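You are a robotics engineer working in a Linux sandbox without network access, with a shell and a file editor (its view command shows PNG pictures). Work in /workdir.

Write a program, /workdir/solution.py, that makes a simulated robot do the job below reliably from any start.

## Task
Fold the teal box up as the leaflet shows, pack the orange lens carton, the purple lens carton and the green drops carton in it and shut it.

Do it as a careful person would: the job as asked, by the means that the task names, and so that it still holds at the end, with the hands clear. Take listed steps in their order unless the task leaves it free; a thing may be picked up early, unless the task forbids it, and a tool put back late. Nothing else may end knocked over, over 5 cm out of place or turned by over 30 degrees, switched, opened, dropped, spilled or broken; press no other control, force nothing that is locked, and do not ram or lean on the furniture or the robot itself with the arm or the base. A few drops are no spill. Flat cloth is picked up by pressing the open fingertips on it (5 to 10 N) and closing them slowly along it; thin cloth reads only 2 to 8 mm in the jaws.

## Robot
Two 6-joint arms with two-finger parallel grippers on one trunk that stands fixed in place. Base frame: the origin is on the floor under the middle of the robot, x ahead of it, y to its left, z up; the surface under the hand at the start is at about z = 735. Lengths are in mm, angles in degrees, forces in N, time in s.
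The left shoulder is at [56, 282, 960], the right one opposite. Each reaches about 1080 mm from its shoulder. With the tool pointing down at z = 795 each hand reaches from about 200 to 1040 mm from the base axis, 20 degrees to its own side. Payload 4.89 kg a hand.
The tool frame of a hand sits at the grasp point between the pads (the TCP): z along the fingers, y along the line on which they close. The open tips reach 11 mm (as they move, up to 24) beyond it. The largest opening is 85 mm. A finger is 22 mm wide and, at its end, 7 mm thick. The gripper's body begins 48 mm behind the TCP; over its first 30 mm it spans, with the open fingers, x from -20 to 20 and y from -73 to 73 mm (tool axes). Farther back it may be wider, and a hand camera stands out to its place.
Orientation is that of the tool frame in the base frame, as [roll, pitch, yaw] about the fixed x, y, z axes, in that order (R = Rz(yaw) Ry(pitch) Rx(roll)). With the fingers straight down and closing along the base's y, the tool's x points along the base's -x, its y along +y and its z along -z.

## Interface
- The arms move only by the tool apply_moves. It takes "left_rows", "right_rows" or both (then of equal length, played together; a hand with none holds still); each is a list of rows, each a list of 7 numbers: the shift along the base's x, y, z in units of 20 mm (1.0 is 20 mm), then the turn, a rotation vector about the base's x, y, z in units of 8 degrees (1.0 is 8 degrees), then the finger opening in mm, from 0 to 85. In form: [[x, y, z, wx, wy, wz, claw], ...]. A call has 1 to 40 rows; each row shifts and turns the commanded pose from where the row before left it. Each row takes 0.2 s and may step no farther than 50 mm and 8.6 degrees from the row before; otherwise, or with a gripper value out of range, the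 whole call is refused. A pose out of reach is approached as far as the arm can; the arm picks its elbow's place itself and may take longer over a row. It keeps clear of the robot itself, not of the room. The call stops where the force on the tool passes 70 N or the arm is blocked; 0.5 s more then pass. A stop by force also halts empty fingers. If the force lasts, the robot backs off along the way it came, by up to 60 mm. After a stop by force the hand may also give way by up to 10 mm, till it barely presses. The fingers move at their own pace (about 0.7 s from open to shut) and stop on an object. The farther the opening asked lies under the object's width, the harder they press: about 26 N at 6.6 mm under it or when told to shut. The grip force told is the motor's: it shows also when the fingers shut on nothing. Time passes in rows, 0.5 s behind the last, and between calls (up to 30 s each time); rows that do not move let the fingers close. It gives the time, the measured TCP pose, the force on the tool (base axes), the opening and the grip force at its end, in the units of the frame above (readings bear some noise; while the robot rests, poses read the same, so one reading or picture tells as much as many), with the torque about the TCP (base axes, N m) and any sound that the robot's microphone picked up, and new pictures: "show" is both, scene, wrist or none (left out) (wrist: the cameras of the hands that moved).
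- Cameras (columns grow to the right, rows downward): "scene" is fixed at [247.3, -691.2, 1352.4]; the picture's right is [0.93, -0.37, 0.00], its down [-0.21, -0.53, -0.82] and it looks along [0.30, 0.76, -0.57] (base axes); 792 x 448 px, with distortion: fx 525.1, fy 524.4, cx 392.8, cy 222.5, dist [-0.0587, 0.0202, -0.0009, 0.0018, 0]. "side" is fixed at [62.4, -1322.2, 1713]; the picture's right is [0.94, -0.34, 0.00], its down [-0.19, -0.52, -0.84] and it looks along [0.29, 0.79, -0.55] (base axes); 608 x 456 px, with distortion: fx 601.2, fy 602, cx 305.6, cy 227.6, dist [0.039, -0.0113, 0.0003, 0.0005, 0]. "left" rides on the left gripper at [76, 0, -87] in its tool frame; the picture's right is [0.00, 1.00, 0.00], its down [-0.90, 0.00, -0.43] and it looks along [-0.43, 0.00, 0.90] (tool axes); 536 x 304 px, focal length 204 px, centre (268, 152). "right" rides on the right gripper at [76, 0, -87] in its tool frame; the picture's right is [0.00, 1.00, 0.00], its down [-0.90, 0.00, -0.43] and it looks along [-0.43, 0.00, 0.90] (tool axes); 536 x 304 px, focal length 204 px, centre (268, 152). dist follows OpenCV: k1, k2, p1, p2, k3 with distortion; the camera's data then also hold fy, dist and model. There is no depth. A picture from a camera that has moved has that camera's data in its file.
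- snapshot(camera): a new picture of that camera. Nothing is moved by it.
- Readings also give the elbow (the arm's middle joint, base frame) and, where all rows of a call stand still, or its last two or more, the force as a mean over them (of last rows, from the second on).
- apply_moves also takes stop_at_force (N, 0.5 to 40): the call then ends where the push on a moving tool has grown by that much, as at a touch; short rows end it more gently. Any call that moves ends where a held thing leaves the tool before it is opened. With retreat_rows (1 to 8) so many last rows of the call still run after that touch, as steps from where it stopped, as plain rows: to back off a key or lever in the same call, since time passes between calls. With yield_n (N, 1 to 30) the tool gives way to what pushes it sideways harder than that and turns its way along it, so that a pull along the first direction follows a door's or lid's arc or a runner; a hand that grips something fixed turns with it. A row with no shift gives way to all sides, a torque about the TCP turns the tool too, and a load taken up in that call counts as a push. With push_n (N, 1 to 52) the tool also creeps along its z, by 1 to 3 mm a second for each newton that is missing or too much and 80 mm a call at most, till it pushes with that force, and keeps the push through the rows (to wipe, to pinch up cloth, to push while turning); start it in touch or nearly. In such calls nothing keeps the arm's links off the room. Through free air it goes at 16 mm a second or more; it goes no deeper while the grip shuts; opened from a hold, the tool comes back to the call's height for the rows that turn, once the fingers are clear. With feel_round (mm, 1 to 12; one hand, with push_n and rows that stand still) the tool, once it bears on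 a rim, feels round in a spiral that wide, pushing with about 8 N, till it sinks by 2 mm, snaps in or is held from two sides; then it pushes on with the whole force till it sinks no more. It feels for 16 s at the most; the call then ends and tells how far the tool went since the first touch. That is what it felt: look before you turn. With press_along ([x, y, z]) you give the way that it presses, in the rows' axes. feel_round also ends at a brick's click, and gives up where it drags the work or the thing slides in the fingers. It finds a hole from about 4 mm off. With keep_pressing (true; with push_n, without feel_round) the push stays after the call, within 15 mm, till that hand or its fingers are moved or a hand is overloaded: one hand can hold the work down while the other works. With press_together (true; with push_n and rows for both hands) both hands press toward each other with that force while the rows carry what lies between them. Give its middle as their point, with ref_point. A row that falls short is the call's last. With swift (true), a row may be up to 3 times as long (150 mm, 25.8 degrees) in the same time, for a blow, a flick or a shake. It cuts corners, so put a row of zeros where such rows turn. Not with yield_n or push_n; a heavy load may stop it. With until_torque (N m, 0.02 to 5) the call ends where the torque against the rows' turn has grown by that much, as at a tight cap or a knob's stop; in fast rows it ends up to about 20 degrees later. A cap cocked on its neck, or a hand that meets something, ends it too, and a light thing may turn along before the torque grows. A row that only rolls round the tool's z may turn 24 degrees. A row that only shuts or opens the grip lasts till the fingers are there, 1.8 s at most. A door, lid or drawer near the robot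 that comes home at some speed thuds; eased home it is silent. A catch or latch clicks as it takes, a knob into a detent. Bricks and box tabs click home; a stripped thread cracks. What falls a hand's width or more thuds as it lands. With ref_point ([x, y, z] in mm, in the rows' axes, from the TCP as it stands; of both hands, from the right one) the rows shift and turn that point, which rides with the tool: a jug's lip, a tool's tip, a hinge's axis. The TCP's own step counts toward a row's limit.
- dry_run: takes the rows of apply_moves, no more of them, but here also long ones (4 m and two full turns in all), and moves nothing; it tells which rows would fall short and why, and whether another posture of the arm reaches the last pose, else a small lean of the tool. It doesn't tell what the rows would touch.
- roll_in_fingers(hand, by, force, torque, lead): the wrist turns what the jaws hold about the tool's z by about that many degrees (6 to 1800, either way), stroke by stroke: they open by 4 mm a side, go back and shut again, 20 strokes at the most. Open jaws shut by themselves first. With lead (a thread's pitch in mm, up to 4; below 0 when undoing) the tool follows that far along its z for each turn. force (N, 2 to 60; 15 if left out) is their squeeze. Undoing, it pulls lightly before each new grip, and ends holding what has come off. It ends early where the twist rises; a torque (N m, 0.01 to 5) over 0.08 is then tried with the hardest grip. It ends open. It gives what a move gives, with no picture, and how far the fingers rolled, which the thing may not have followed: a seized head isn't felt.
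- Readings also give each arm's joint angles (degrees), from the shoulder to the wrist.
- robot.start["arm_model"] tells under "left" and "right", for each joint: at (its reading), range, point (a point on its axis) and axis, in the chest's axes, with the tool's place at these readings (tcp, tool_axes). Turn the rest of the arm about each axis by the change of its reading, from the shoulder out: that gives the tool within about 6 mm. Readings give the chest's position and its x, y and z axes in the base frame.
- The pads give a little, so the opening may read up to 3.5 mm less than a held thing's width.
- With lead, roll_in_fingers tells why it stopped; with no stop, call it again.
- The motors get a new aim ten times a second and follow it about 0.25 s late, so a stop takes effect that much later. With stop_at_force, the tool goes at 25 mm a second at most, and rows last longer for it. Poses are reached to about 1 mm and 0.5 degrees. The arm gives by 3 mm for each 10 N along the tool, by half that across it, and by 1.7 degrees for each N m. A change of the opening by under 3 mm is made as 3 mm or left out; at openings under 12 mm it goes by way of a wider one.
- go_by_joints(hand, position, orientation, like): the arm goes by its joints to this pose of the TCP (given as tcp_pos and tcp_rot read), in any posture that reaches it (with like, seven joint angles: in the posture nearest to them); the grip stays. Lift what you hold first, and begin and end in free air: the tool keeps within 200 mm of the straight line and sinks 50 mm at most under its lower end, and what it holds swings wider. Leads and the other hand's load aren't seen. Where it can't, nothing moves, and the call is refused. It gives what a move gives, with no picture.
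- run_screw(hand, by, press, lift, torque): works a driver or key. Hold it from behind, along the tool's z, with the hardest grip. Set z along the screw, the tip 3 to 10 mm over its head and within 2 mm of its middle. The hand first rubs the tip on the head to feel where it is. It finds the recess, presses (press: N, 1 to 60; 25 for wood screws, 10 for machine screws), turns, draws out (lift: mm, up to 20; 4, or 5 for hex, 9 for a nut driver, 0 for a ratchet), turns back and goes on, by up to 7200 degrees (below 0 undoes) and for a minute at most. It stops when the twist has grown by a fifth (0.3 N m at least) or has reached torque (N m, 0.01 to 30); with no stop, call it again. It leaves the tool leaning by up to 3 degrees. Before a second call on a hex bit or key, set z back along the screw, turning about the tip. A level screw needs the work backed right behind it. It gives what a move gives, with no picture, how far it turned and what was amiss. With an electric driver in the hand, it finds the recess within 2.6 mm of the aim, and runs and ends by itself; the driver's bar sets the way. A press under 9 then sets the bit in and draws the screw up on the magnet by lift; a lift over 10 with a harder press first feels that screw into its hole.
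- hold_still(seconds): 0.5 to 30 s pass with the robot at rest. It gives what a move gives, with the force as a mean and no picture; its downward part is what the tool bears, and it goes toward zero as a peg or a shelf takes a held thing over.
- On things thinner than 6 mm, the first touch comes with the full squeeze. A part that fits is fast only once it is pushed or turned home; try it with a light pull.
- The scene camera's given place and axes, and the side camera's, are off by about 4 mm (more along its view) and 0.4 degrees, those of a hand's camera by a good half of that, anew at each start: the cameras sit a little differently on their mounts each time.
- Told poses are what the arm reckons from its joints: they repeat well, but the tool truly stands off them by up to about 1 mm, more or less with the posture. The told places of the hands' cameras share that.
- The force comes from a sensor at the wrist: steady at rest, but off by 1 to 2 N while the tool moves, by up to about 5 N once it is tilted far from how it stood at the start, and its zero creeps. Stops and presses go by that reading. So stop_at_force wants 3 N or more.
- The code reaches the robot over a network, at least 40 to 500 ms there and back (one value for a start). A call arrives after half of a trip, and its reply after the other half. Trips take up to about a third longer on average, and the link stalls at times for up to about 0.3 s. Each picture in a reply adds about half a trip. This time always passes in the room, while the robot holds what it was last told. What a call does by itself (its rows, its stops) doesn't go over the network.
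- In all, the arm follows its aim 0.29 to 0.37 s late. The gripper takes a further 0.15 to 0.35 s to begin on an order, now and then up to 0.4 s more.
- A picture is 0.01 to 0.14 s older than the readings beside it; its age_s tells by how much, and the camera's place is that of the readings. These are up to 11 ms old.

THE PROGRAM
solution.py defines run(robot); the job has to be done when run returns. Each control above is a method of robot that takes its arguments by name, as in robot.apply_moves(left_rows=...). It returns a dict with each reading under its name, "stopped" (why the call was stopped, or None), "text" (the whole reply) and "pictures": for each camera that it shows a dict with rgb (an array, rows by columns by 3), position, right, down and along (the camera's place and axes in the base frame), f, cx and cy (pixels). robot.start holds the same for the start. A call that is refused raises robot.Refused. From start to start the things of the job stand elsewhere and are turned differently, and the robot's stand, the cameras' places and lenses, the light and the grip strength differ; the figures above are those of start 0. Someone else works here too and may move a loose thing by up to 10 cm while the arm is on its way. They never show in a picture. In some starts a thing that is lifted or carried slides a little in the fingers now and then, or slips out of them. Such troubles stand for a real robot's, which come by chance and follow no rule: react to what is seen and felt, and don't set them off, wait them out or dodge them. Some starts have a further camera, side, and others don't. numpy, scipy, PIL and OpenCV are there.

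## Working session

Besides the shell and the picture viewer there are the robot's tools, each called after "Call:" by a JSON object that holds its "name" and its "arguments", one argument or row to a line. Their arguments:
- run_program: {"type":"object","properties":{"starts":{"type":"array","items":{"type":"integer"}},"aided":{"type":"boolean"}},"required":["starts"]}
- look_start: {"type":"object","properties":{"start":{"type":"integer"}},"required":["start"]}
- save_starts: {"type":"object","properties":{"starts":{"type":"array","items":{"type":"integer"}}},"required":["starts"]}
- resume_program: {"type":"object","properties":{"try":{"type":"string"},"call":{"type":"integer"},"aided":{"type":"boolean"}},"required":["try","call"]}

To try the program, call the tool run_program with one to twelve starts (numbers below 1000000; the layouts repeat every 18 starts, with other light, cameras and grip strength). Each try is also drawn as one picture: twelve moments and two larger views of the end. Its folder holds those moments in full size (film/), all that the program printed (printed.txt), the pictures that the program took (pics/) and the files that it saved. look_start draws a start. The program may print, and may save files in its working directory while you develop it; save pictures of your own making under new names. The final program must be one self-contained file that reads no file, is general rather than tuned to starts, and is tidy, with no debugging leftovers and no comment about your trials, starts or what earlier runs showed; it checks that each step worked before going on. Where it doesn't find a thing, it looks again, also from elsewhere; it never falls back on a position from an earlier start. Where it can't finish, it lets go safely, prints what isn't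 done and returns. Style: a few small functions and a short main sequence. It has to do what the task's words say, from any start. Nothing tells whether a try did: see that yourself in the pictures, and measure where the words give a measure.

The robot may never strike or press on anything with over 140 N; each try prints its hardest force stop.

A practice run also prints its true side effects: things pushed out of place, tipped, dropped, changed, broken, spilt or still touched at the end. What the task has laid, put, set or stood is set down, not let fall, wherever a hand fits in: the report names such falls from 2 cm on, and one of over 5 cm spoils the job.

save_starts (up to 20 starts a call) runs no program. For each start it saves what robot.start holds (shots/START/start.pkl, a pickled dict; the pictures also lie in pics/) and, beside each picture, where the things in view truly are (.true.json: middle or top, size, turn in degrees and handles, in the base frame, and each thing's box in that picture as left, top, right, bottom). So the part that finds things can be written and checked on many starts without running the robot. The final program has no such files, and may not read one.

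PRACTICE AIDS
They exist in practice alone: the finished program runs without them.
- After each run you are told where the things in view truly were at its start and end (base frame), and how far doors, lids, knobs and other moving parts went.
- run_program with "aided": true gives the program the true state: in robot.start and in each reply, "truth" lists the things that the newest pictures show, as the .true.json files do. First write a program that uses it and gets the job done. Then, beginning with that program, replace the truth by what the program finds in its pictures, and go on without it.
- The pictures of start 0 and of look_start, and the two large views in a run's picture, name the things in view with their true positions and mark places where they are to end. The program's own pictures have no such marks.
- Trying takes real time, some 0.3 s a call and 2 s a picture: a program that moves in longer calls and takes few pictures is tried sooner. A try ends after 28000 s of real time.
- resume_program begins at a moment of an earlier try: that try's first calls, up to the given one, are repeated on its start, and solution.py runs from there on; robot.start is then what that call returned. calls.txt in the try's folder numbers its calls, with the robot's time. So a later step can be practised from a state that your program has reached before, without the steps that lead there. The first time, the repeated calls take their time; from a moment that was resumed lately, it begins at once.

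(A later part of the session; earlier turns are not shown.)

View /workdir/runs/062_start5/film.png

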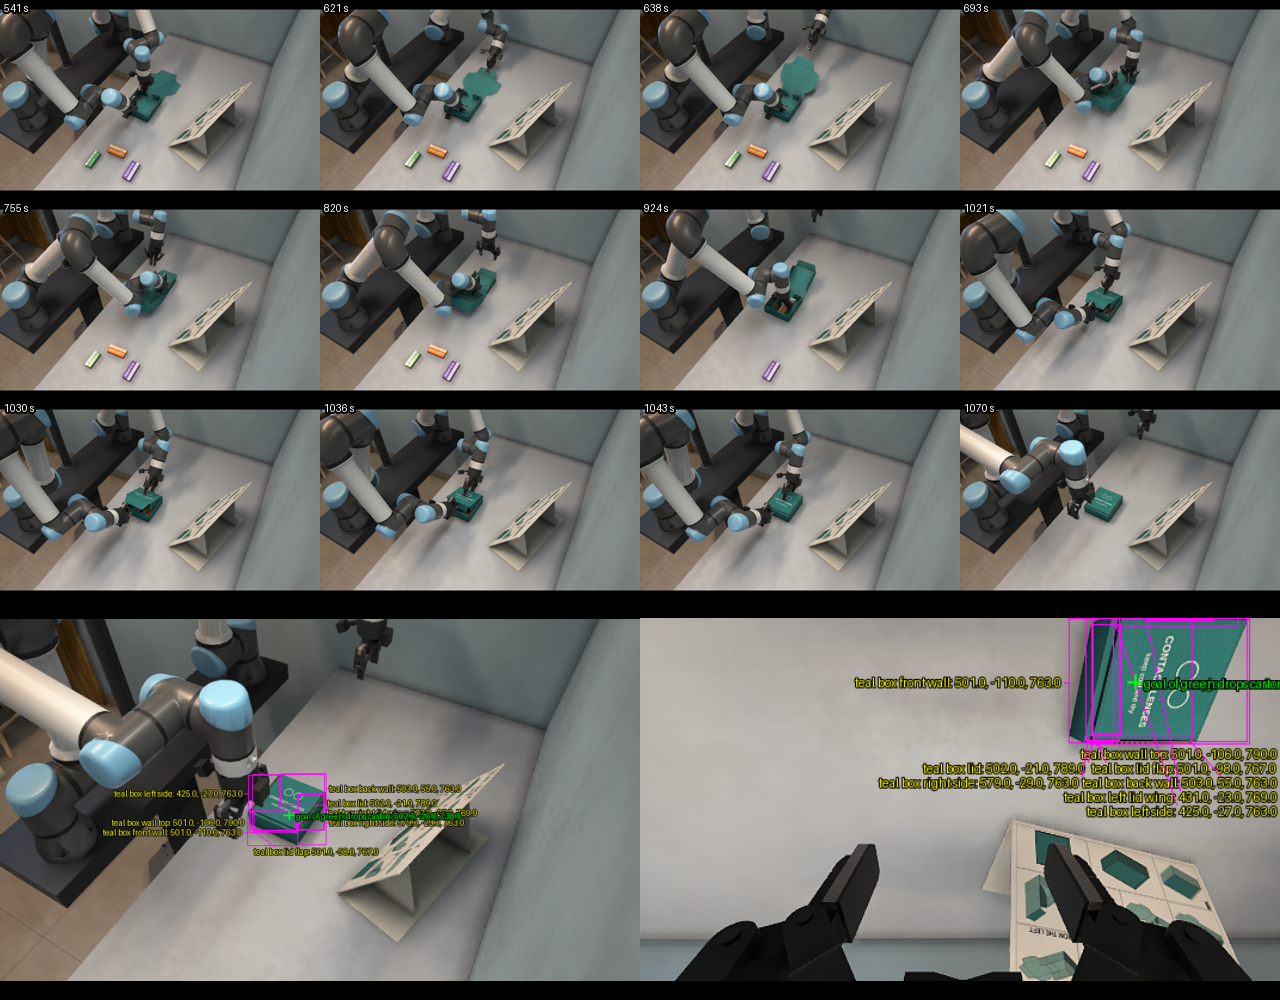

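```bash
cd /workdir && ls && wc -l src/*.py && awk 'length>120{print FILENAME": "FNR}' src/*.py; cat build.py; ls -d runs/* 2>/dev/null | tail -5
```

```text
__pycache__
brief.sh
build.py
dev.py
dev2.py
dev3.py
dev4.py
dev5.py
ed.py
harness.py
last.sh
lg.sh
mock.py
mont.py
pics
pk.sh
rb.sh
runs
shots
solution.py
src
start0
tl.py
tl.sh
v
  196 src/a_model.py
  224 src/b_vision.py
   75 src/c_place.py
  148 src/d_rig.py
  312 src/e_find.py
  383 src/f_fold.py
 1338 total
import sys,glob
src=''.join(open(f).read() for f in sorted(glob.glob('/workdir/src/*.py')))
a=dict(x.split('=') for x in sys.argv[1:] if '=' in x)
if 'dev' in sys.argv:
    src+=open('/workdir/harness.py').read()+f"\nRESUME={('/workdir/'+glob.glob('runs/'+a['resume'].split(':')[0]+'*')[0]+'/state'+a['resume'].split(':')[1]+'.pkl') if 'resume' in a else None!r}\nUNTIL={a.get('until',99)}\n"
    if 'extra' in a: src+=open(a['extra']).read()
compile(src,'solution.py','exec')
open('/workdir/solution.py','w').write(src); print(len(src.split('\n')),'lines')
runs/058_start9
runs/059_start5
runs/060_start5
runs/061_start5
runs/062_start5
```

```bash
cd /workdir && cat src/f_fold.py
```

```text
# ---------------------------------------------------------------- folding

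def press_on(rig, hand, point, axes, force):
    """From just over a point of the box, set shut fingertips down on it and hold it down on the table."""
    if not 2 < hand.touch(rig.tips(point - 6 * Z, axes), 5, 10) < 14:
        raise Failed("the box was not felt where it had been seen")
    hand.press(force)


def pin(rig, hand, point, axes, force):
    hand.travel(rig.tips(at(*point[:2], 70), axes))
    press_on(rig, hand, point, axes, force)


def keep_room(rig):
    if not close_to(rig.box, rig.workplace, 40, 10):
        arrange(rig)


def confirm(rig, hand, v, *hinges):
    """Find the pinned box afresh from over v."""
    expected = rig.box
    locate(rig, hand, v, *hinges)
    if not close_to(rig.box, expected, 10, 4):
        raise Failed("the box has moved")


def secure(rig, holder, point, axes, force, v, *hinges):
    """Pin the box with one hand, and look at it with the other."""
    keep_room(rig)
    worker = rig.back if holder is rig.front else rig.front
    worker.travel(eye(rig.box, at(0, v, 250), np.sign(v) * V))
    pin(rig, holder, point, axes, force)
    confirm(rig, worker, v, *hinges)


def check(rig, hand, v, least, *hinges):
    locate(rig, hand, v, *hinges)
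    angle = sum(rig.angles[hinge] for hinge in hinges)
    if angle < least:
        raise Failed(f"it sprang back to {angle:.0f} degrees")


def lift_edge(rig, hand, name, along, length, camera, top, *beyond):
    """Push a pad against a panel's edge so that it grips, and raise the panel by it.

    The pad then goes on through further places, given as radius and angle about the hinge."""
    _, hinge, out, _ = PANELS[name]
    axes = lean(out, 5, camera)

    def pad(radius, angle, z):
        return rig.tips(hinge + along + radius * (cos(angle) * out + sin(angle) * Z) + (z - HALF) * Z, axes, 50, out)

    hand.travel(pad(length + 8, 0, 6))
    z = hand.touch(pad(length + 8, 0, -5), 3, 1) - 5.8
    hand.move([pad(length - 4, 0, z)], step=4)
    if rig.angles.get(name, 0) < 8:
        hand.move([pad(length - 4, angle, z) for angle in np.r_[0, 0, 0, 0:19:3.5]],
                  push_n=11, press_along=(turn(Z, rig.box[2]) @ -out).tolist())
        if np.linalg.norm(hand.read("tcp_pos") - hand.aim.place) > 8:
            raise Failed("the finger slipped over the edge")
    hand.move([pad(length - 5, angle, z) for angle in np.arange(22, top + 1, 60 / 11)]
              + [pad(*to, z) for to in beyond], step=6)


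def fold_over(rig, hand, name, along, length, camera, top, force=None):
    """Lift a flat panel and hold it down far past upright, so that it springs back to its place."""
    _, hinge, out, _ = PANELS[name]
    radius, tilted, heading = length - 12, lean(camera, 20, camera), turn(Z, rig.box[2])

    def corner(angle):
        point = radius * (cos(angle) * out + sin(angle) * Z) + HALF * (sin(angle) * out - cos(angle) * Z)
        return rig.tips(hinge + along + point - 11 * tilted[:, 0] + 10 * camera, tilted, 14, out)

    lift_edge(rig, hand, name, along, length, camera, 82, (radius + 4, 91), (radius + 1, 97))
    hand.move([corner(100)] * 4 + [corner(a) for a in np.linspace(100, top, 9)], step=8)
    if force:
        hand.press(force, heading @ (cos(top) * Z - sin(top) * out), 8)
        hand.pressing = False
        hand.sync()
    else:
        rig.wait(6)
    hand.move([corner(a) for a in np.linspace(top, 100, 5)], step=20)
    hand.move([hand.shifted(heading @ (12 * out + z * Z)) for z in (8, 70)], step=20)


def fold_side(rig, s):
    secure(rig, rig.back, at(-30 * s, 0, 2.6), lean(V, 40, rig.near), 40, -180)
    fold_over(rig, rig.front, ("side", s), -15 * V, 52.5, -V, 137, force=11)
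    check(rig, rig.front, -180, 80, ("side", s))


def swing_ear(rig, hand, s, e):
    """Grip an ear from above, swing it far into the box and back to square."""
    def grip(angle, opening, z=24, outward=0):
        way = at(-s * sin(angle), e * cos(angle))
        return rig.tips(at(s * (76.5 + outward), e * 79.3, z) + 44 * way, tool(-Z, -s * rig.near[0] * way), opening)

    for start in (0, 40, 80):
        hand.travel(grip(start, 36, 65, 4))
        if hand.touch(grip(start, 36, 24, 4), 5, 10) < 4:
            hand.move([grip(start, 0, 24, 2)] * 2 + [grip(start, 0)] * 3)
            if 1.5 < hand.read("opening") < 6:
                break
        hand.move([grip(start, 20, 24)] * 3 + [grip(start, 20, 70)])
    else:
        raise Failed("the ear was not found")
    hand.move([grip(a, 0) for a in np.linspace(start, 151, 22)])
    rig.wait(5)
    hand.move([grip(a, 0) for a in np.linspace(151, 90, 9)])
    held = hand.read("opening") > 1.5
    hand.move([grip(90, 20)] * 3 + [grip(90, 20, 80)])
    if not held:
        raise Failed("the ear slipped")
    rig.angles["ear", s, e] = 89


def fold_ears(rig, e):
    if e < 0:
        secure(rig, rig.back, at(0, 110, 2.6), lean(V, 40, rig.near), 20, -180)
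    else:
        secure(rig, rig.front, at(0, -73, 56), lean(-V, 30, rig.near), 25, 270)
    for s in (1, -1):
        if ("ear", s, e) not in rig.angles:
            swing_ear(rig, rig.front if e < 0 else rig.back, s, e)


def lift_front(rig):
    """Crease the front wall's inner half, so that a finger gets under it."""
    secure(rig, rig.back, at(0, 50, 2.6), lean(V, 45, rig.near), 38, -180)
    lift_edge(rig, rig.front, "inner", 3 * V, 53.3, rig.near, 82, (60, 78), (85, 50))
    check(rig, rig.front, -210, 22, "inner", "front")


def roll_front(rig):
    """Raise the front wall, roll its inner half over the ears, and pinch the two together."""
    def pad(v, z, degrees=20, opening=49, side=V):
        return rig.tips(at(0, v, z) + 20 * rig.near, lean(-V, degrees, rig.near), opening, side)

    def tuck(angle):
        v, degrees = -75.5 + 38 * cos(angle) + HALF * sin(angle), 20 - angle / 3
        return pad(v, 56 - 38 * sin(angle) + HALF * cos(angle), degrees, (v + 83.8) / cos(degrees))

    hand = rig.front
    if rig.angles["front"] > 35:
        hand.travel(pad(-135, 35, 20, 85, -V))
        hand.move([pad(-83.5, 40, 20, opening, -V) for opening in range(85, 48, -3)], step=8)
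    else:
        hand.travel(pad(-210, 12, opening=20))
        hand.move([pad(-91 - 85 * cos(a), 85 * sin(a) - 2, opening=np.clip(a, 20, 49)) for a in (10, *range(10, 91, 5))]
                  + [pad(-82 + a / 14 + 38 * sin(a) - 10 * cos(a), 54.8 + 38 * cos(a) + 2 * sin(a))
                     for a in range(40, 81, 10)], step=7)
    hand.move([tuck(0)] * 4 + [tuck(a) for a in range(5, 61, 5)], step=4)
    hand.move([pad(-83.3, z, 0, 28, -V) for z in (20, 5, 7)], step=3)
    hand.move([pad(-83.3, 7.5, 0, opening, -V) for opening in np.repeat((22, 17, 13), 4)] + [pad(-78.7, 7.5, 0, 0)] * 4)
    return 7 < hand.read("opening") < 13


def lock_front(rig):
    """While one hand holds the front wall rolled over, the other presses its tabs into the floor."""
    holder, presser = rig.front, rig.back
    axes, top = lean(cos(25) * V - sin(25) * rig.near, 50, rig.near), at(0, -77, 56) - 50 * rig.near
    if not presser.pressing:
        secure(rig, presser, at(0, 50, 2.6), lean(V, 45, rig.near), 38, -210, "inner", "front")
    try:
        if roll_front(rig):
            presser.lift_off()
            presser.move([rig.tips(top + at(0, 100, 25), axes), rig.tips(top + 20 * Z, axes)], step=20)
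            presser.touch(rig.tips(top - 6 * Z, axes), 5, 10)
            presser.press(52)
    finally:
        holder.move([holder.shifted(0, 14)] * 8 + [holder.shifted(0, 24)] * 3 + [holder.shifted(70 * Z, 24)], step=20)
        presser.travel(rig.tips(at(0, 130, 130), axes))
        tell_state(rig, holder, -V, 180, (LOCKED, SPRUNG, {}))
    if rig.angles["top"] < 90:
        raise Failed("its tabs did not catch")


def seat_tabs(rig):
    rig.back.rest()
    locate(rig, rig.front, -180)
    pin(rig, rig.front, at(0, -76, 56), tool(-Z, rig.near), 45)
    rig.front.lift_off()


def lift_lid(rig):
    """Crease the lid's end a little, so that a finger gets under it."""
    rig.angles["back"] = 0
    secure(rig, rig.front, at(0, 180, 2.6), lean(-V, 40, rig.near), 40, 370, "flap")
    lift_edge(rig, rig.back, "flap", 0 * U, 44, rig.near, 66, (55, 62), (75, 45))
    check(rig, rig.back, 370, 18, "flap")


def raise_back(rig):
    """Get a finger under the lid's end, pinch it and raise the back wall with it."""
    def grip(back, lid, flap, radius, opening=0):
        point = carried({"back": back, "lid": lid, "flap": flap}, "flap", at(0, 288 + radius, 0 if opening else HALF))
        return rig.tips(point, lean(V, 90 - back - lid - flap, rig.near), opening, V)

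    hand, end = rig.back, at(0, 332)
    locate(rig, hand, 400, "back", "flap")
    if carried(rig.angles, "flap", end)[2] < 13:
        lift_lid(rig)
    secure(rig, rig.front, at(0, -20, 2.6), lean(-V, 25, -V), 30, 400, "back", "flap")
    start, (_, v, z) = rig.angles["back"], carried(rig.angles, "flap", end)
    bend = max(rig.angles["flap"], 45 - start)
    under = [rig.tips(at(0, v + gap, max(6, z - 12)), lean(V, 90 - start - bend, rig.near), 40, V) for gap in (20, -5)]
    hand.travel(under[0])
    hand.move(under + [grip(start, 0, bend, 28, opening) for opening in (*range(40, 10, -4), 0, 0, 0, 0, 0)], step=5)
    if not 1.5 < hand.read("opening") < 6:
        raise Failed("the lid's end was not caught")
    hand.move([grip(a, *np.average([(0, bend, 28), (12, -12, 24)], 0, (max(0, 10 - k), k)))
               for k, a in enumerate(np.linspace(start, 88, 30))])
    rig.wait(5)
    hand.move([grip(a, 12, -12, 24) for a in np.linspace(88, 35, 9)])
    hand.move([grip(35, 12, -12, 24, 14)] * 4 + [grip(35, 12, -12, 100, 14)])
    rig.angles.update(back=40, flap=0)
    hand.rest()
    check(rig, rig.front, -130, 28, "back")


@contextmanager
def lid_down(rig, u, v):
    """Hold the lid flat on the table while a part of it is folded. The tray rears up meanwhile."""
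    keep_room(rig)
    hand, axes, slope = rig.front, lean(-V, 40, rig.near), rig.angles["back"]
    arc = [rig.tips(carried({"back": a}, "lid", at(u, v, 5.3)), axes) for a in np.linspace(slope + 15, 4, 14)]
    hand.travel(arc[0])
    rig.angles.update(back=0, floor=slope)
    try:
        hand.move(arc)
        press_on(rig, hand, at(u, v, 2.6), axes, 40)
        confirm(rig, rig.back, 350, "floor", "flap")
        yield
    finally:
        rig.angles.update(back=rig.angles["floor"], floor=0)
        rig.back.rest()
        hand.lift_off()
        hand.move(arc[-2::-1])


def fold_wing(rig, s):
    with lid_down(rig, -30 * s, 215):
        fold_over(rig, rig.back, ("wing", s), 230 * V, 44.2, V, 163)
        check(rig, rig.back, 350, 87, ("wing", s))


def fold_flap(rig):
    """The flap is only half folded: its spring against the front wall is what keeps the lid shut."""
    with lid_down(rig, 0, 180):
        fold_over(rig, rig.back, "flap", 0 * U, 44, rig.near, 101)
        check(rig, rig.back, 370, 45, "flap")


# ---------------------------------------------------------------- packing and shutting

def still_to_pack(rig):
    """Look into the box. Returns the cartons from the first one on that doesn't lie flat in its place."""
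    def packed(carton):
        pose, match = best_sighting(views, carton, 2 * HALF)
        if match < 0.45 or not in_tray(rig, pose):
            return False
        rig.cartons[carton] = pose
        corners = placed(block(carton), relative(pose, rig.box))[:, :2]
        return (corners > carton.least).all() and (corners < (72, 82)).all()

    rig.back.rest()
    locate(rig, rig.front, -130, "back")
    views = [rig.front.look(eye(rig.box, spot, -V, 12)) for spot in (at(-25, -40, 230), at(25, -10, 230))]
    return list(dropwhile(packed, CARTONS))


def put_in(rig, carton):
    u, v, yaw = carton.entry
    goal = np.r_[placed(at(u, v), rig.box)[:2], rig.box[2] + yaw]
    hand = pick(rig, carton, goal)
    carry(rig, hand, carton, goal, 2 * HALF)
    if carton.slot != u:
        start, end = (x - carton.size[1] / 2 - 11 for x in (u - 8, carton.slot))
        stops = (start, 10), (end, 10), (end - 4, 10), (end - 4, 70)
        hand.travel(rig.tips(at(start, v, 40), tool(-Z, -V)))
        hand.move([rig.tips(at(x, v, z), tool(-Z, -V)) for x, z in stops], step=6)


def pack(rig):
    """Put the cartons in one by one. One that has fallen or is out of its place is taken out first."""
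    for _ in range(12):
        for carton in list(rig.astray):
            retrieve(rig, carton)
        waiting = still_to_pack(rig)
        if not waiting:
            rig.cartons.clear()
            return
        rig.astray.update([carton for carton in waiting if in_tray(rig, rig.cartons[carton])][-1:])
        if not rig.astray:
            put_in(rig, waiting[0])
    raise Failed("they do not lie in their places")


def shut(rig):
    """Push the lid over from behind, tuck its flap in with the other hand and press it home."""
    front, back, slanted = rig.front, rig.back, lean(-V, 50, rig.near)

    def on_lid(wall, lid, degrees, radius, opening=0):
        along, outward = at(0, cos(wall + lid), sin(wall + lid)), at(0, sin(wall + lid), -cos(wall + lid))
        axes = lean(V, degrees, rig.near)
        across = axes[:, 1] * np.sign(axes[:, 1] @ V)
        point = at(0, 81 + WALL * cos(wall), HALF + WALL * sin(wall)) + radius * along
        return rig.tips(point + (HALF + 2 * abs(across @ outward)) * outward + 2 * across, axes, opening, -V)

    def lowered(gap):
        return on_lid(90, 90 - gap, 27 + 0.4 * gap, 72.5, 85)

    def on_flap(gap, flap, radius=30, clear=0):
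        along, outward = at(0, -cos(flap - gap), -sin(flap - gap)), at(0, -sin(flap - gap), cos(flap - gap))
        point = at(0, 81 - 153.5 * cos(gap), 54.8 + 153.5 * sin(gap)) + radius * along
        return rig.tips(point + (HALF + clear + 4 * abs(slanted[:, 1] @ outward)) * outward, slanted)

    locate(rig, front, -130)
    pin(rig, front, at(0, -73.5, 56), slanted, 25)
    low = np.clip(rig.angles["back"] - 10, 5, 22)
    back.travel(rig.tips(at(0, 320, 180 * sin(low)), lean(V, 60, rig.near)))
    back.move([on_lid(wall, 0, 60, 130) for wall in np.linspace(low, 90, 14)], step=20)
    back.move([on_lid(90, 62 * t, 60 - 33 * t, 130 - 64 * t) for t in np.linspace(0, 1, 16)], step=20)
    back.move([on_lid(90, 62, 27, 66, opening) for opening in (*np.linspace(13, 85, 12), 85, 85)])
    back.move([on_lid(90, 62, 38, 66, 85), lowered(28)], step=4)
    front.lift_off()
    front.move([rig.tips(at(0, v, z), slanted) for v, z in ((-125, 72), (-125, 95))], step=15)
    back.move([lowered(gap) for gap in (26, 24, 22, 21)])
    front.move([on_flap(21, 59, 30, 10)] + [on_flap(21, flap) for flap in np.linspace(55, 115, 13)], step=10)
    gaps = np.linspace(20, 11, 7)
    rig.move({back: [lowered(gap) for gap in gaps], front: [on_flap(gap, 97 + gap * 0.85, 9 + gap) for gap in gaps]})
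    front.move([front.shifted(turn(Z, rig.box[2]) @ at(0, -40, 15))], step=8)
    back.move([lowered(gap) for gap in np.linspace(10, -1, 8)])
    home = back.read("tcp_pos")[2] < back.aim.place[2] + 3.5
    back.move([back.shifted(z * Z) for z in (20, 100)], step=20)
    back.rest()
    tell_state(rig, front, rig.near, 150, [{"back": a, "lid": a, "flap": a} for a in (90, 86, 80, 70, 60, 52)])
    if not home or rig.angles["lid"] < 90:
        raise Failed("it is still ajar")


def stand_clear(rig):
    for name, hand in rig.hands.items():
        hand.travel(tips(BASE, at(580, 0.7 * ARM_BASE[name][1], 320), tool(-Z, -U), 85))


# ---------------------------------------------------------------- the job

STEPS = [("make room for the box", make_room),
         ("fold up one side", fold_side, 1), ("fold up the other side", fold_side, -1),
         ("fold in the front ears", fold_ears, -1),
         ("lift the front wall", lift_front), ("roll the front wall over and lock it", lock_front),
         ("press the tabs right home", seat_tabs),
         ("fold in the back ears", fold_ears, 1), ("raise the back wall", raise_back),
         ("fold one wing of the lid", fold_wing, 1), ("fold the other wing of the lid", fold_wing, -1),
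         ("fold the lid's flap", fold_flap),
         ("pack the cartons", pack), ("shut the lid", shut), ("take the hands away", stand_clear)]


def attempt(rig, what, step, *arguments):
    """Do a step; if it goes wrong, let go, look at everything afresh and try again."""
    for number in range(5):
        try:
            if number:
                survey(rig)
            step(rig, *arguments)
            return True
        except (Failed, rig.robot.Refused) as trouble:
            print(f"Could not {what}: {trouble}")
            rig.withdraw()
    return False


def run(robot):
    rig = Rig(robot)
    for number, step in enumerate(STEPS):
        if not attempt(rig, *step):
            print("Not done:", ", ".join(what for what, *_ in STEPS[number:]))
            return
    print("The box is folded, packed and shut.")
```

```bash
cd /workdir && cat src/a_model.py src/d_rig.py
```

```text
"""Fold the teal mailer box, pack the three cartons in it and shut it.

Box frame: the origin lies on the table under the middle of the box's floor, v points to the lid
and u across. The "front" hand works on the side of the front wall, the "back" hand on the side
of the lid. Folded card springs back, so each panel is folded well past its place and held there,
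while the other hand pins the box to the table.
"""
import re
from collections import namedtuple
from contextlib import contextmanager, suppress
from itertools import dropwhile, product

import cv2
import numpy as np
from scipy.ndimage import binary_closing, binary_fill_holes
from scipy.optimize import least_squares, minimize
from scipy.spatial.transform import Rotation

TABLE = 735.0
U, V, Z = np.eye(3)
BASE = np.zeros(3)                       # the base frame, at the table's height, as a thing's pose
ARM_BASE = {"left": np.array([60.0, 420.0]), "right": np.array([60.0, -420.0])}
MID_REACH = 590                          # the distance from its base at which an arm works best
CAMERA = np.array([76.0, 0.0, -87.0])    # a hand's camera in its tool frame
HALF = 1.3                               # half the card's thickness
WALL = 53.5                              # a wall's height from hinge to hinge
GRIP_HEIGHT = 4                          # the fingertips over a gripped carton's underside
TEAL = 175                               # hues are in degrees
MARGIN = 30                              # pixels added round a picture
CELL = 5                                 # the grid on which the table is mapped
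CELLS = np.mgrid[150:1150:CELL, -750:800:CELL, TABLE:TABLE + 1][..., 0].transpose(1, 2, 0)
Pose = namedtuple("Pose", "place axes opening")
# A carton is set down at its "entry" (u, v, turn), where the hand fits in, then slid to u = "slot".
# Its corners have to stay above "least" (u, v), clear of the lid's tabs and of the cartons to come.
Carton = namedtuple("Carton", "name hue chroma size entry slot least")
CARTONS = [Carton("green drops carton", 130, 0.075, (84, 36, 18), (0, 53, 0), 0, (-72, 29)),
           Carton("orange lens carton", 24, 0.35, (92, 44, 19), (12, -16, 90), 42, (13, -72)),
           Carton("purple lens carton", 268, 0.1, (92, 44, 19), (-17, -16, 90), -17, (-72, -72))]


class Failed(Exception):
    """A step that could not be done."""


class OutOfReach(Failed):
    """An arm fell short of where it was sent."""


# ---------------------------------------------------------------- geometry

def cos(degrees):
    return np.cos(np.radians(degrees))


def sin(degrees):
    return np.sin(np.radians(degrees))


def at(u, v, z=0.0):
    return np.array([u, v, z], float)


def turn(axis, degrees):
    return cv2.Rodrigues(np.radians(degrees) * np.asarray(axis, float))[0]


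def wrap(degrees, period=360):
    return (degrees + period / 2) % period - period / 2


def placed(points, pose):
    """Points of a thing in the base frame; its pose is x, y and turn."""
    return points @ turn(Z, pose[2]).T + [pose[0], pose[1], TABLE]


def relative(pose, frame):
    """A thing's pose in the frame of another."""
    return np.r_[(at(*pose[:2]) - at(*frame[:2])) @ turn(Z, frame[2])[:, :2], wrap(pose[2] - frame[2])]


def close_to(pose, other, distance, degrees):
    offset = relative(pose, other)
    return np.hypot(*offset[:2]) < distance and abs(offset[2]) < degrees


def tool(fingers, camera):
    """Tool axes with the fingers along one direction and the camera toward another."""
    x = camera - fingers * (camera @ fingers)
    x = x / np.linalg.norm(x)
    return np.c_[x, np.cross(fingers, x), fingers]


def lean(side, degrees, camera):
    """Tool axes with the fingers down and the hand leaning toward a side."""
    return tool(-sin(degrees) * side - cos(degrees) * Z, camera)


def finger_length(opening):
    return 24 - 57.15 + np.sqrt(57.15 ** 2 - (opening / 2 - 5.6) ** 2)


def tips(frame, point, axes, opening=0, side=0 * U):
    """The pose that brings the fingertips' middle, or the pad on one side, to a point of a thing."""
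    offset = at(0, np.sign(axes[:, 1] @ side) * opening / 2, finger_length(opening))
    return Pose(placed(point - axes @ offset, frame), turn(Z, frame[2]) @ axes, opening)


def eye(frame, point, camera, tilt=0):
    """The pose that brings the hand's camera to a point, on that side of the hand."""
    axes = lean(-camera, tilt, camera)
    return Pose(placed(point - axes @ CAMERA, frame), turn(Z, frame[2]) @ axes, 85)


def spaced(start, poses, step):
    """A path through these poses, one pose for each row of a move."""
    path = []
    for pose in poses:
        shift, spin = pose.place - start.place, Rotation.from_matrix(pose.axes @ start.axes.T).as_rotvec(degrees=True)
        count = int(np.ceil(max(np.linalg.norm(shift) / step, np.linalg.norm(spin) / 8, 1)))
        path += [Pose(start.place + shift * k / count, turn(spin, k / count) @ start.axes, pose.opening)
                 for k in range(1, count + 1)]
        start = pose
    return path


def block(carton, margin=0):
    """A carton's corners in its own frame, the lower four first."""
    corners = np.array([(x, y, z) for z in (0, 2) for x, y in ((-1, -1), (1, -1), (1, 1), (-1, 1))])
    return corners * (np.array(carton.size) / 2 + [margin, margin, 0])


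def make_panels():
    """The blank as it lies flat. Each panel: parent, a point of its hinge, way out, outline.

    The floor and the back wall have no parent: their angles are those to the table."""
    def strip(*corners):
        return list(corners) + [(-u, v) for u, v in corners[::-1]]

    panels = {"floor": (None, (0, 81), -V, strip((76.5, -82), (76.5, 81))),
              "front": ("floor", (0, -82), -V, strip((77, -82), (77, -135.5))),
              "top": ("front", (0, -135.5), -V, strip((73.5, -135.5), (73.5, -142))),
              "inner": ("top", (0, -142), -V, strip((73.5, -142), (70.5, -192.3), (59, -192.3), (59, -195.3),
                                                    (25, -195.3), (25, -192.3))),
              "back": (None, (0, 81), V, strip((77, 81), (77, 134.5))),
              "lid": ("back", (0, 134.5), V, strip((72.3, 134.5), (72.3, 288))),
              "flap": ("lid", (0, 288), V, strip((67, 288), (55, 332)))}
    side = [(76.5, -79.3), (129, -79.3), (129, 79.3), (76.5, 79.3)]
    ear = [(79.5, 79.3), (127, 79.3), (127, 118), (117.5, 138), (79.5, 138)]
    wing = [(72.3, 141), (84, 146), (104, 166), (116.5, 190), (116.5, 263), (72.3, 280)]
    for s in (1, -1):
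        panels["side", s] = ("floor", (76.5 * s, 0), s * U, [(s * u, v) for u, v in side])
        panels["wing", s] = ("lid", (72.3 * s, 0), s * U, [(s * u, v) for u, v in wing])
        for e in (1, -1):
            panels["ear", s, e] = (("side", s), (0, 79.3 * e), e * V, [(s * u, e * v) for u, v in ear])
    return {name: (parent, at(*hinge, HALF), out, np.array([at(*p, HALF) for p in outline]))
            for name, (parent, hinge, out, outline) in panels.items()}


PANELS = make_panels()
SPRUNG = {"front": 52, "top": 35, "inner": 70}    # the front wall, rolled over and let go
LOCKED = dict.fromkeys([*SPRUNG, ("side", 1), ("side", -1)], 90)


def folded(angles):
    """Each panel's turn and shift from flat, for these hinge angles."""
    moves = {None: (np.eye(3), np.zeros(3))}
    for name, (parent, hinge, out, _) in PANELS.items():
        fold = turn(np.cross(out, Z), angles.get(name, 0))
        rotation, shift = moves[parent]
        moves[name] = (rotation @ fold, rotation @ (hinge - fold @ hinge) + shift)
    return moves


def carried(angles, name, point):
    """Where a point of a flat panel comes to lie, for these hinge angles."""
    rotation, shift = folded(angles)[name]
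    return rotation @ point + shift


def outlines(angles, pose):
    """Each panel's corners in the base frame."""
    moves = folded(angles)
    return {name: placed(PANELS[name][3] @ moves[name][0].T + moves[name][1], pose) for name in PANELS}


def rim(corners, spacing):
    """Points along a closed outline, clear of its corners, with the outline's direction at each."""
    points, directions = [], []
    for a, b in zip(corners, np.roll(corners, -1, 0)):
        length = np.linalg.norm(b - a)
        for t in np.arange(4, length - 3, spacing):
            points.append(a + (b - a) * t / length)
            directions.append((b - a) / length)
    return np.array(points), np.array(directions)




# ---------------------------------------------------------------- moving

class Hand:
    """One arm: where it was last sent, what it reads and what it sees."""

    def __init__(self, rig, name):
        self.rig, self.name, self.mount, self.pressing = rig, name, np.zeros(6), False
        self.aim = Pose(None, None, min(85, round(float(self.read("opening")))))
        self.sync()

    def read(self, key):
        return np.array(self.rig.reply[f"{self.name}_{key}"], float)

    def sync(self):
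        """Take the measured pose as the one that the next rows start from."""
        axes = Rotation.from_euler("xyz", self.read("tcp_rot"), degrees=True).as_matrix()
        self.aim = Pose(self.read("tcp_pos"), axes, self.aim.opening)

    def shifted(self, shift, opening=None):
        return Pose(self.aim.place + shift, self.aim.axes, self.aim.opening if opening is None else opening)

    def rows(self, path):
        rows = []
        for pose in path:
            spin = Rotation.from_matrix(pose.axes @ self.aim.axes.T).as_rotvec(degrees=True)
            rows.append([*(pose.place - self.aim.place) / 20, *spin / 8, pose.opening])
            self.aim = pose
        return np.array(rows).tolist()

    def move(self, poses, **options):
        return self.rig.move({self: poses}, **options)

    def touch(self, pose, force, step):
        """Move toward a pose until something is felt. Returns how far short of it that was."""
        self.move([pose], step=step, stop_at_force=force)
        return np.linalg.norm(self.read("tcp_pos") - pose.place)

    def grip(self, opening):
        self.move([self.shifted(0, opening)] * 4)
        return float(self.read("opening"))

    def press(self, force, along=-Z, seconds=1.2):
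        """Press on, and keep pressing until this hand is moved again."""
        self.move([self.aim] * round(5 * seconds), push_n=force, press_along=along.tolist(), keep_pressing=True)
        self.pressing = True

    def lift_off(self):
        if self.pressing:
            self.pressing = False
            self.move([self.shifted(30 * Z)] * 2, step=15)
            self.sync()

    def travel(self, pose, clearance=45):
        """Go to a pose through free air, over the box, with the camera passing on the robot's side."""
        self.lift_off()
        self.sync()
        stops = [pose]
        if self.aim.axes[:, 0] @ pose.axes[:, 0] < 0.1:
            stops.insert(0, Pose((self.aim.place + pose.place) / 2, tool(-Z, -U), pose.opening))
        path = [self.rig.above(stop, clearance + 20) for stop in [self.aim, *spaced(self.aim, stops, 40)]]
        try:
            self.move(path + [pose] * 3, step=48)
        except OutOfReach:
            self.move([pose] * 3)
        self.sync()

    def rest(self):
        self.travel(tips(BASE, at(440, 1.25 * ARM_BASE[self.name][1], 260), tool(-Z, -U), 85))

    def look(self, pose=None):
        if pose is not None:
            with suppress(OutOfReach):
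                self.travel(pose)
        return View(self.rig.robot.snapshot(camera=self.name)["pictures"][self.name], self.mount)


class Rig:
    """The robot's two hands, and what is known of the box, the cartons and the table."""

    def __init__(self, robot):
        self.robot, self.reply = robot, robot.start
        self.hands = {name: Hand(self, name) for name in ARM_BASE}
        self.box = self.workplace = self.room = self.front = self.back = self.near = None
        self.angles = {}
        self.cartons = dict.fromkeys(CARTONS)    # their poses, until all are packed
        self.astray = set()                      # cartons that have fallen or can't be gripped as they lie

    def tips(self, *arguments):
        return tips(self.box, *arguments)

    def room_for(self, points):
        """The least distance from these points to anything that is not part of the job."""
        return room_at(self.room, np.array([points])).min()

    def rims(self, spacing):
        """Points along all edges of the box."""
        return np.concatenate([rim(corners, spacing)[0] for corners in outlines(self.angles, self.box).values()])

    def above(self, pose, clearance):
        """The pose, raised if need be over what stands on the table round it."""
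        height = TABLE + 60
        if self.box is not None:
            points = self.rims(20)
            distance = np.linalg.norm(points[:, :2] - pose.place[:2], axis=1)
            height = max(TABLE + 20, (points[:, 2] - 1.5 * np.maximum(0, distance - 80)).max())
        return pose._replace(place=np.r_[pose.place[:2], max(pose.place[2], height + clearance)])

    def wait(self, seconds):
        self.reply = self.robot.hold_still(seconds=seconds)

    def move(self, poses, step=40, **options):
        """Send hands through their lists of poses. Returns False if a touch ended the move."""
        paths = {hand: spaced(hand.aim, wanted, step) for hand, wanted in poses.items()}
        count = max(map(len, paths.values()))
        paths = {hand: path + path[-1:] * (count - len(path)) for hand, path in paths.items()}
        for first in range(0, count, 40):
            rows = {f"{hand.name}_rows": hand.rows(path[first:first + 40]) for hand, path in paths.items()}
            self.reply = self.robot.apply_moves(**rows, **options)
            why = self.reply["stopped"]
            if not why and "out of reach" not in self.reply["text"]:
                continue
            for hand in paths:
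                hand.sync()
            if not why:
                raise OutOfReach("it is out of reach")
            if "held thing left" in why:
                done = min(count - 1, first + int(re.search(r"row (\d+)", why).group(1)))
                return self.move({hand: path[done:] for hand, path in paths.items()}, step, **options)
            if "as much as was asked" in why:
                return False
            raise Failed(why)
        return True

    def withdraw(self):
        """Let go of whatever is held or pressed, and take both hands away."""
        for hand in sorted(self.hands.values(), key=lambda hand: hand.pressing):
            with suppress(Failed):
                hand.lift_off()
                hand.sync()
                if hand.read("opening") > 15 and hand.read("grasp_force") > 10:
                    hand.touch(hand.shifted((TABLE + 20 - hand.aim.place[2]) * Z), 4, 10)
                if hand.aim.place[2] < TABLE + 200:
                    hand.grip(min(85, round(float(hand.read("opening"))) + 6))
                    hand.move([hand.shifted(-60 * hand.aim.axes[:, 2])], step=15)
            with suppress(Failed):
                hand.rest()
```

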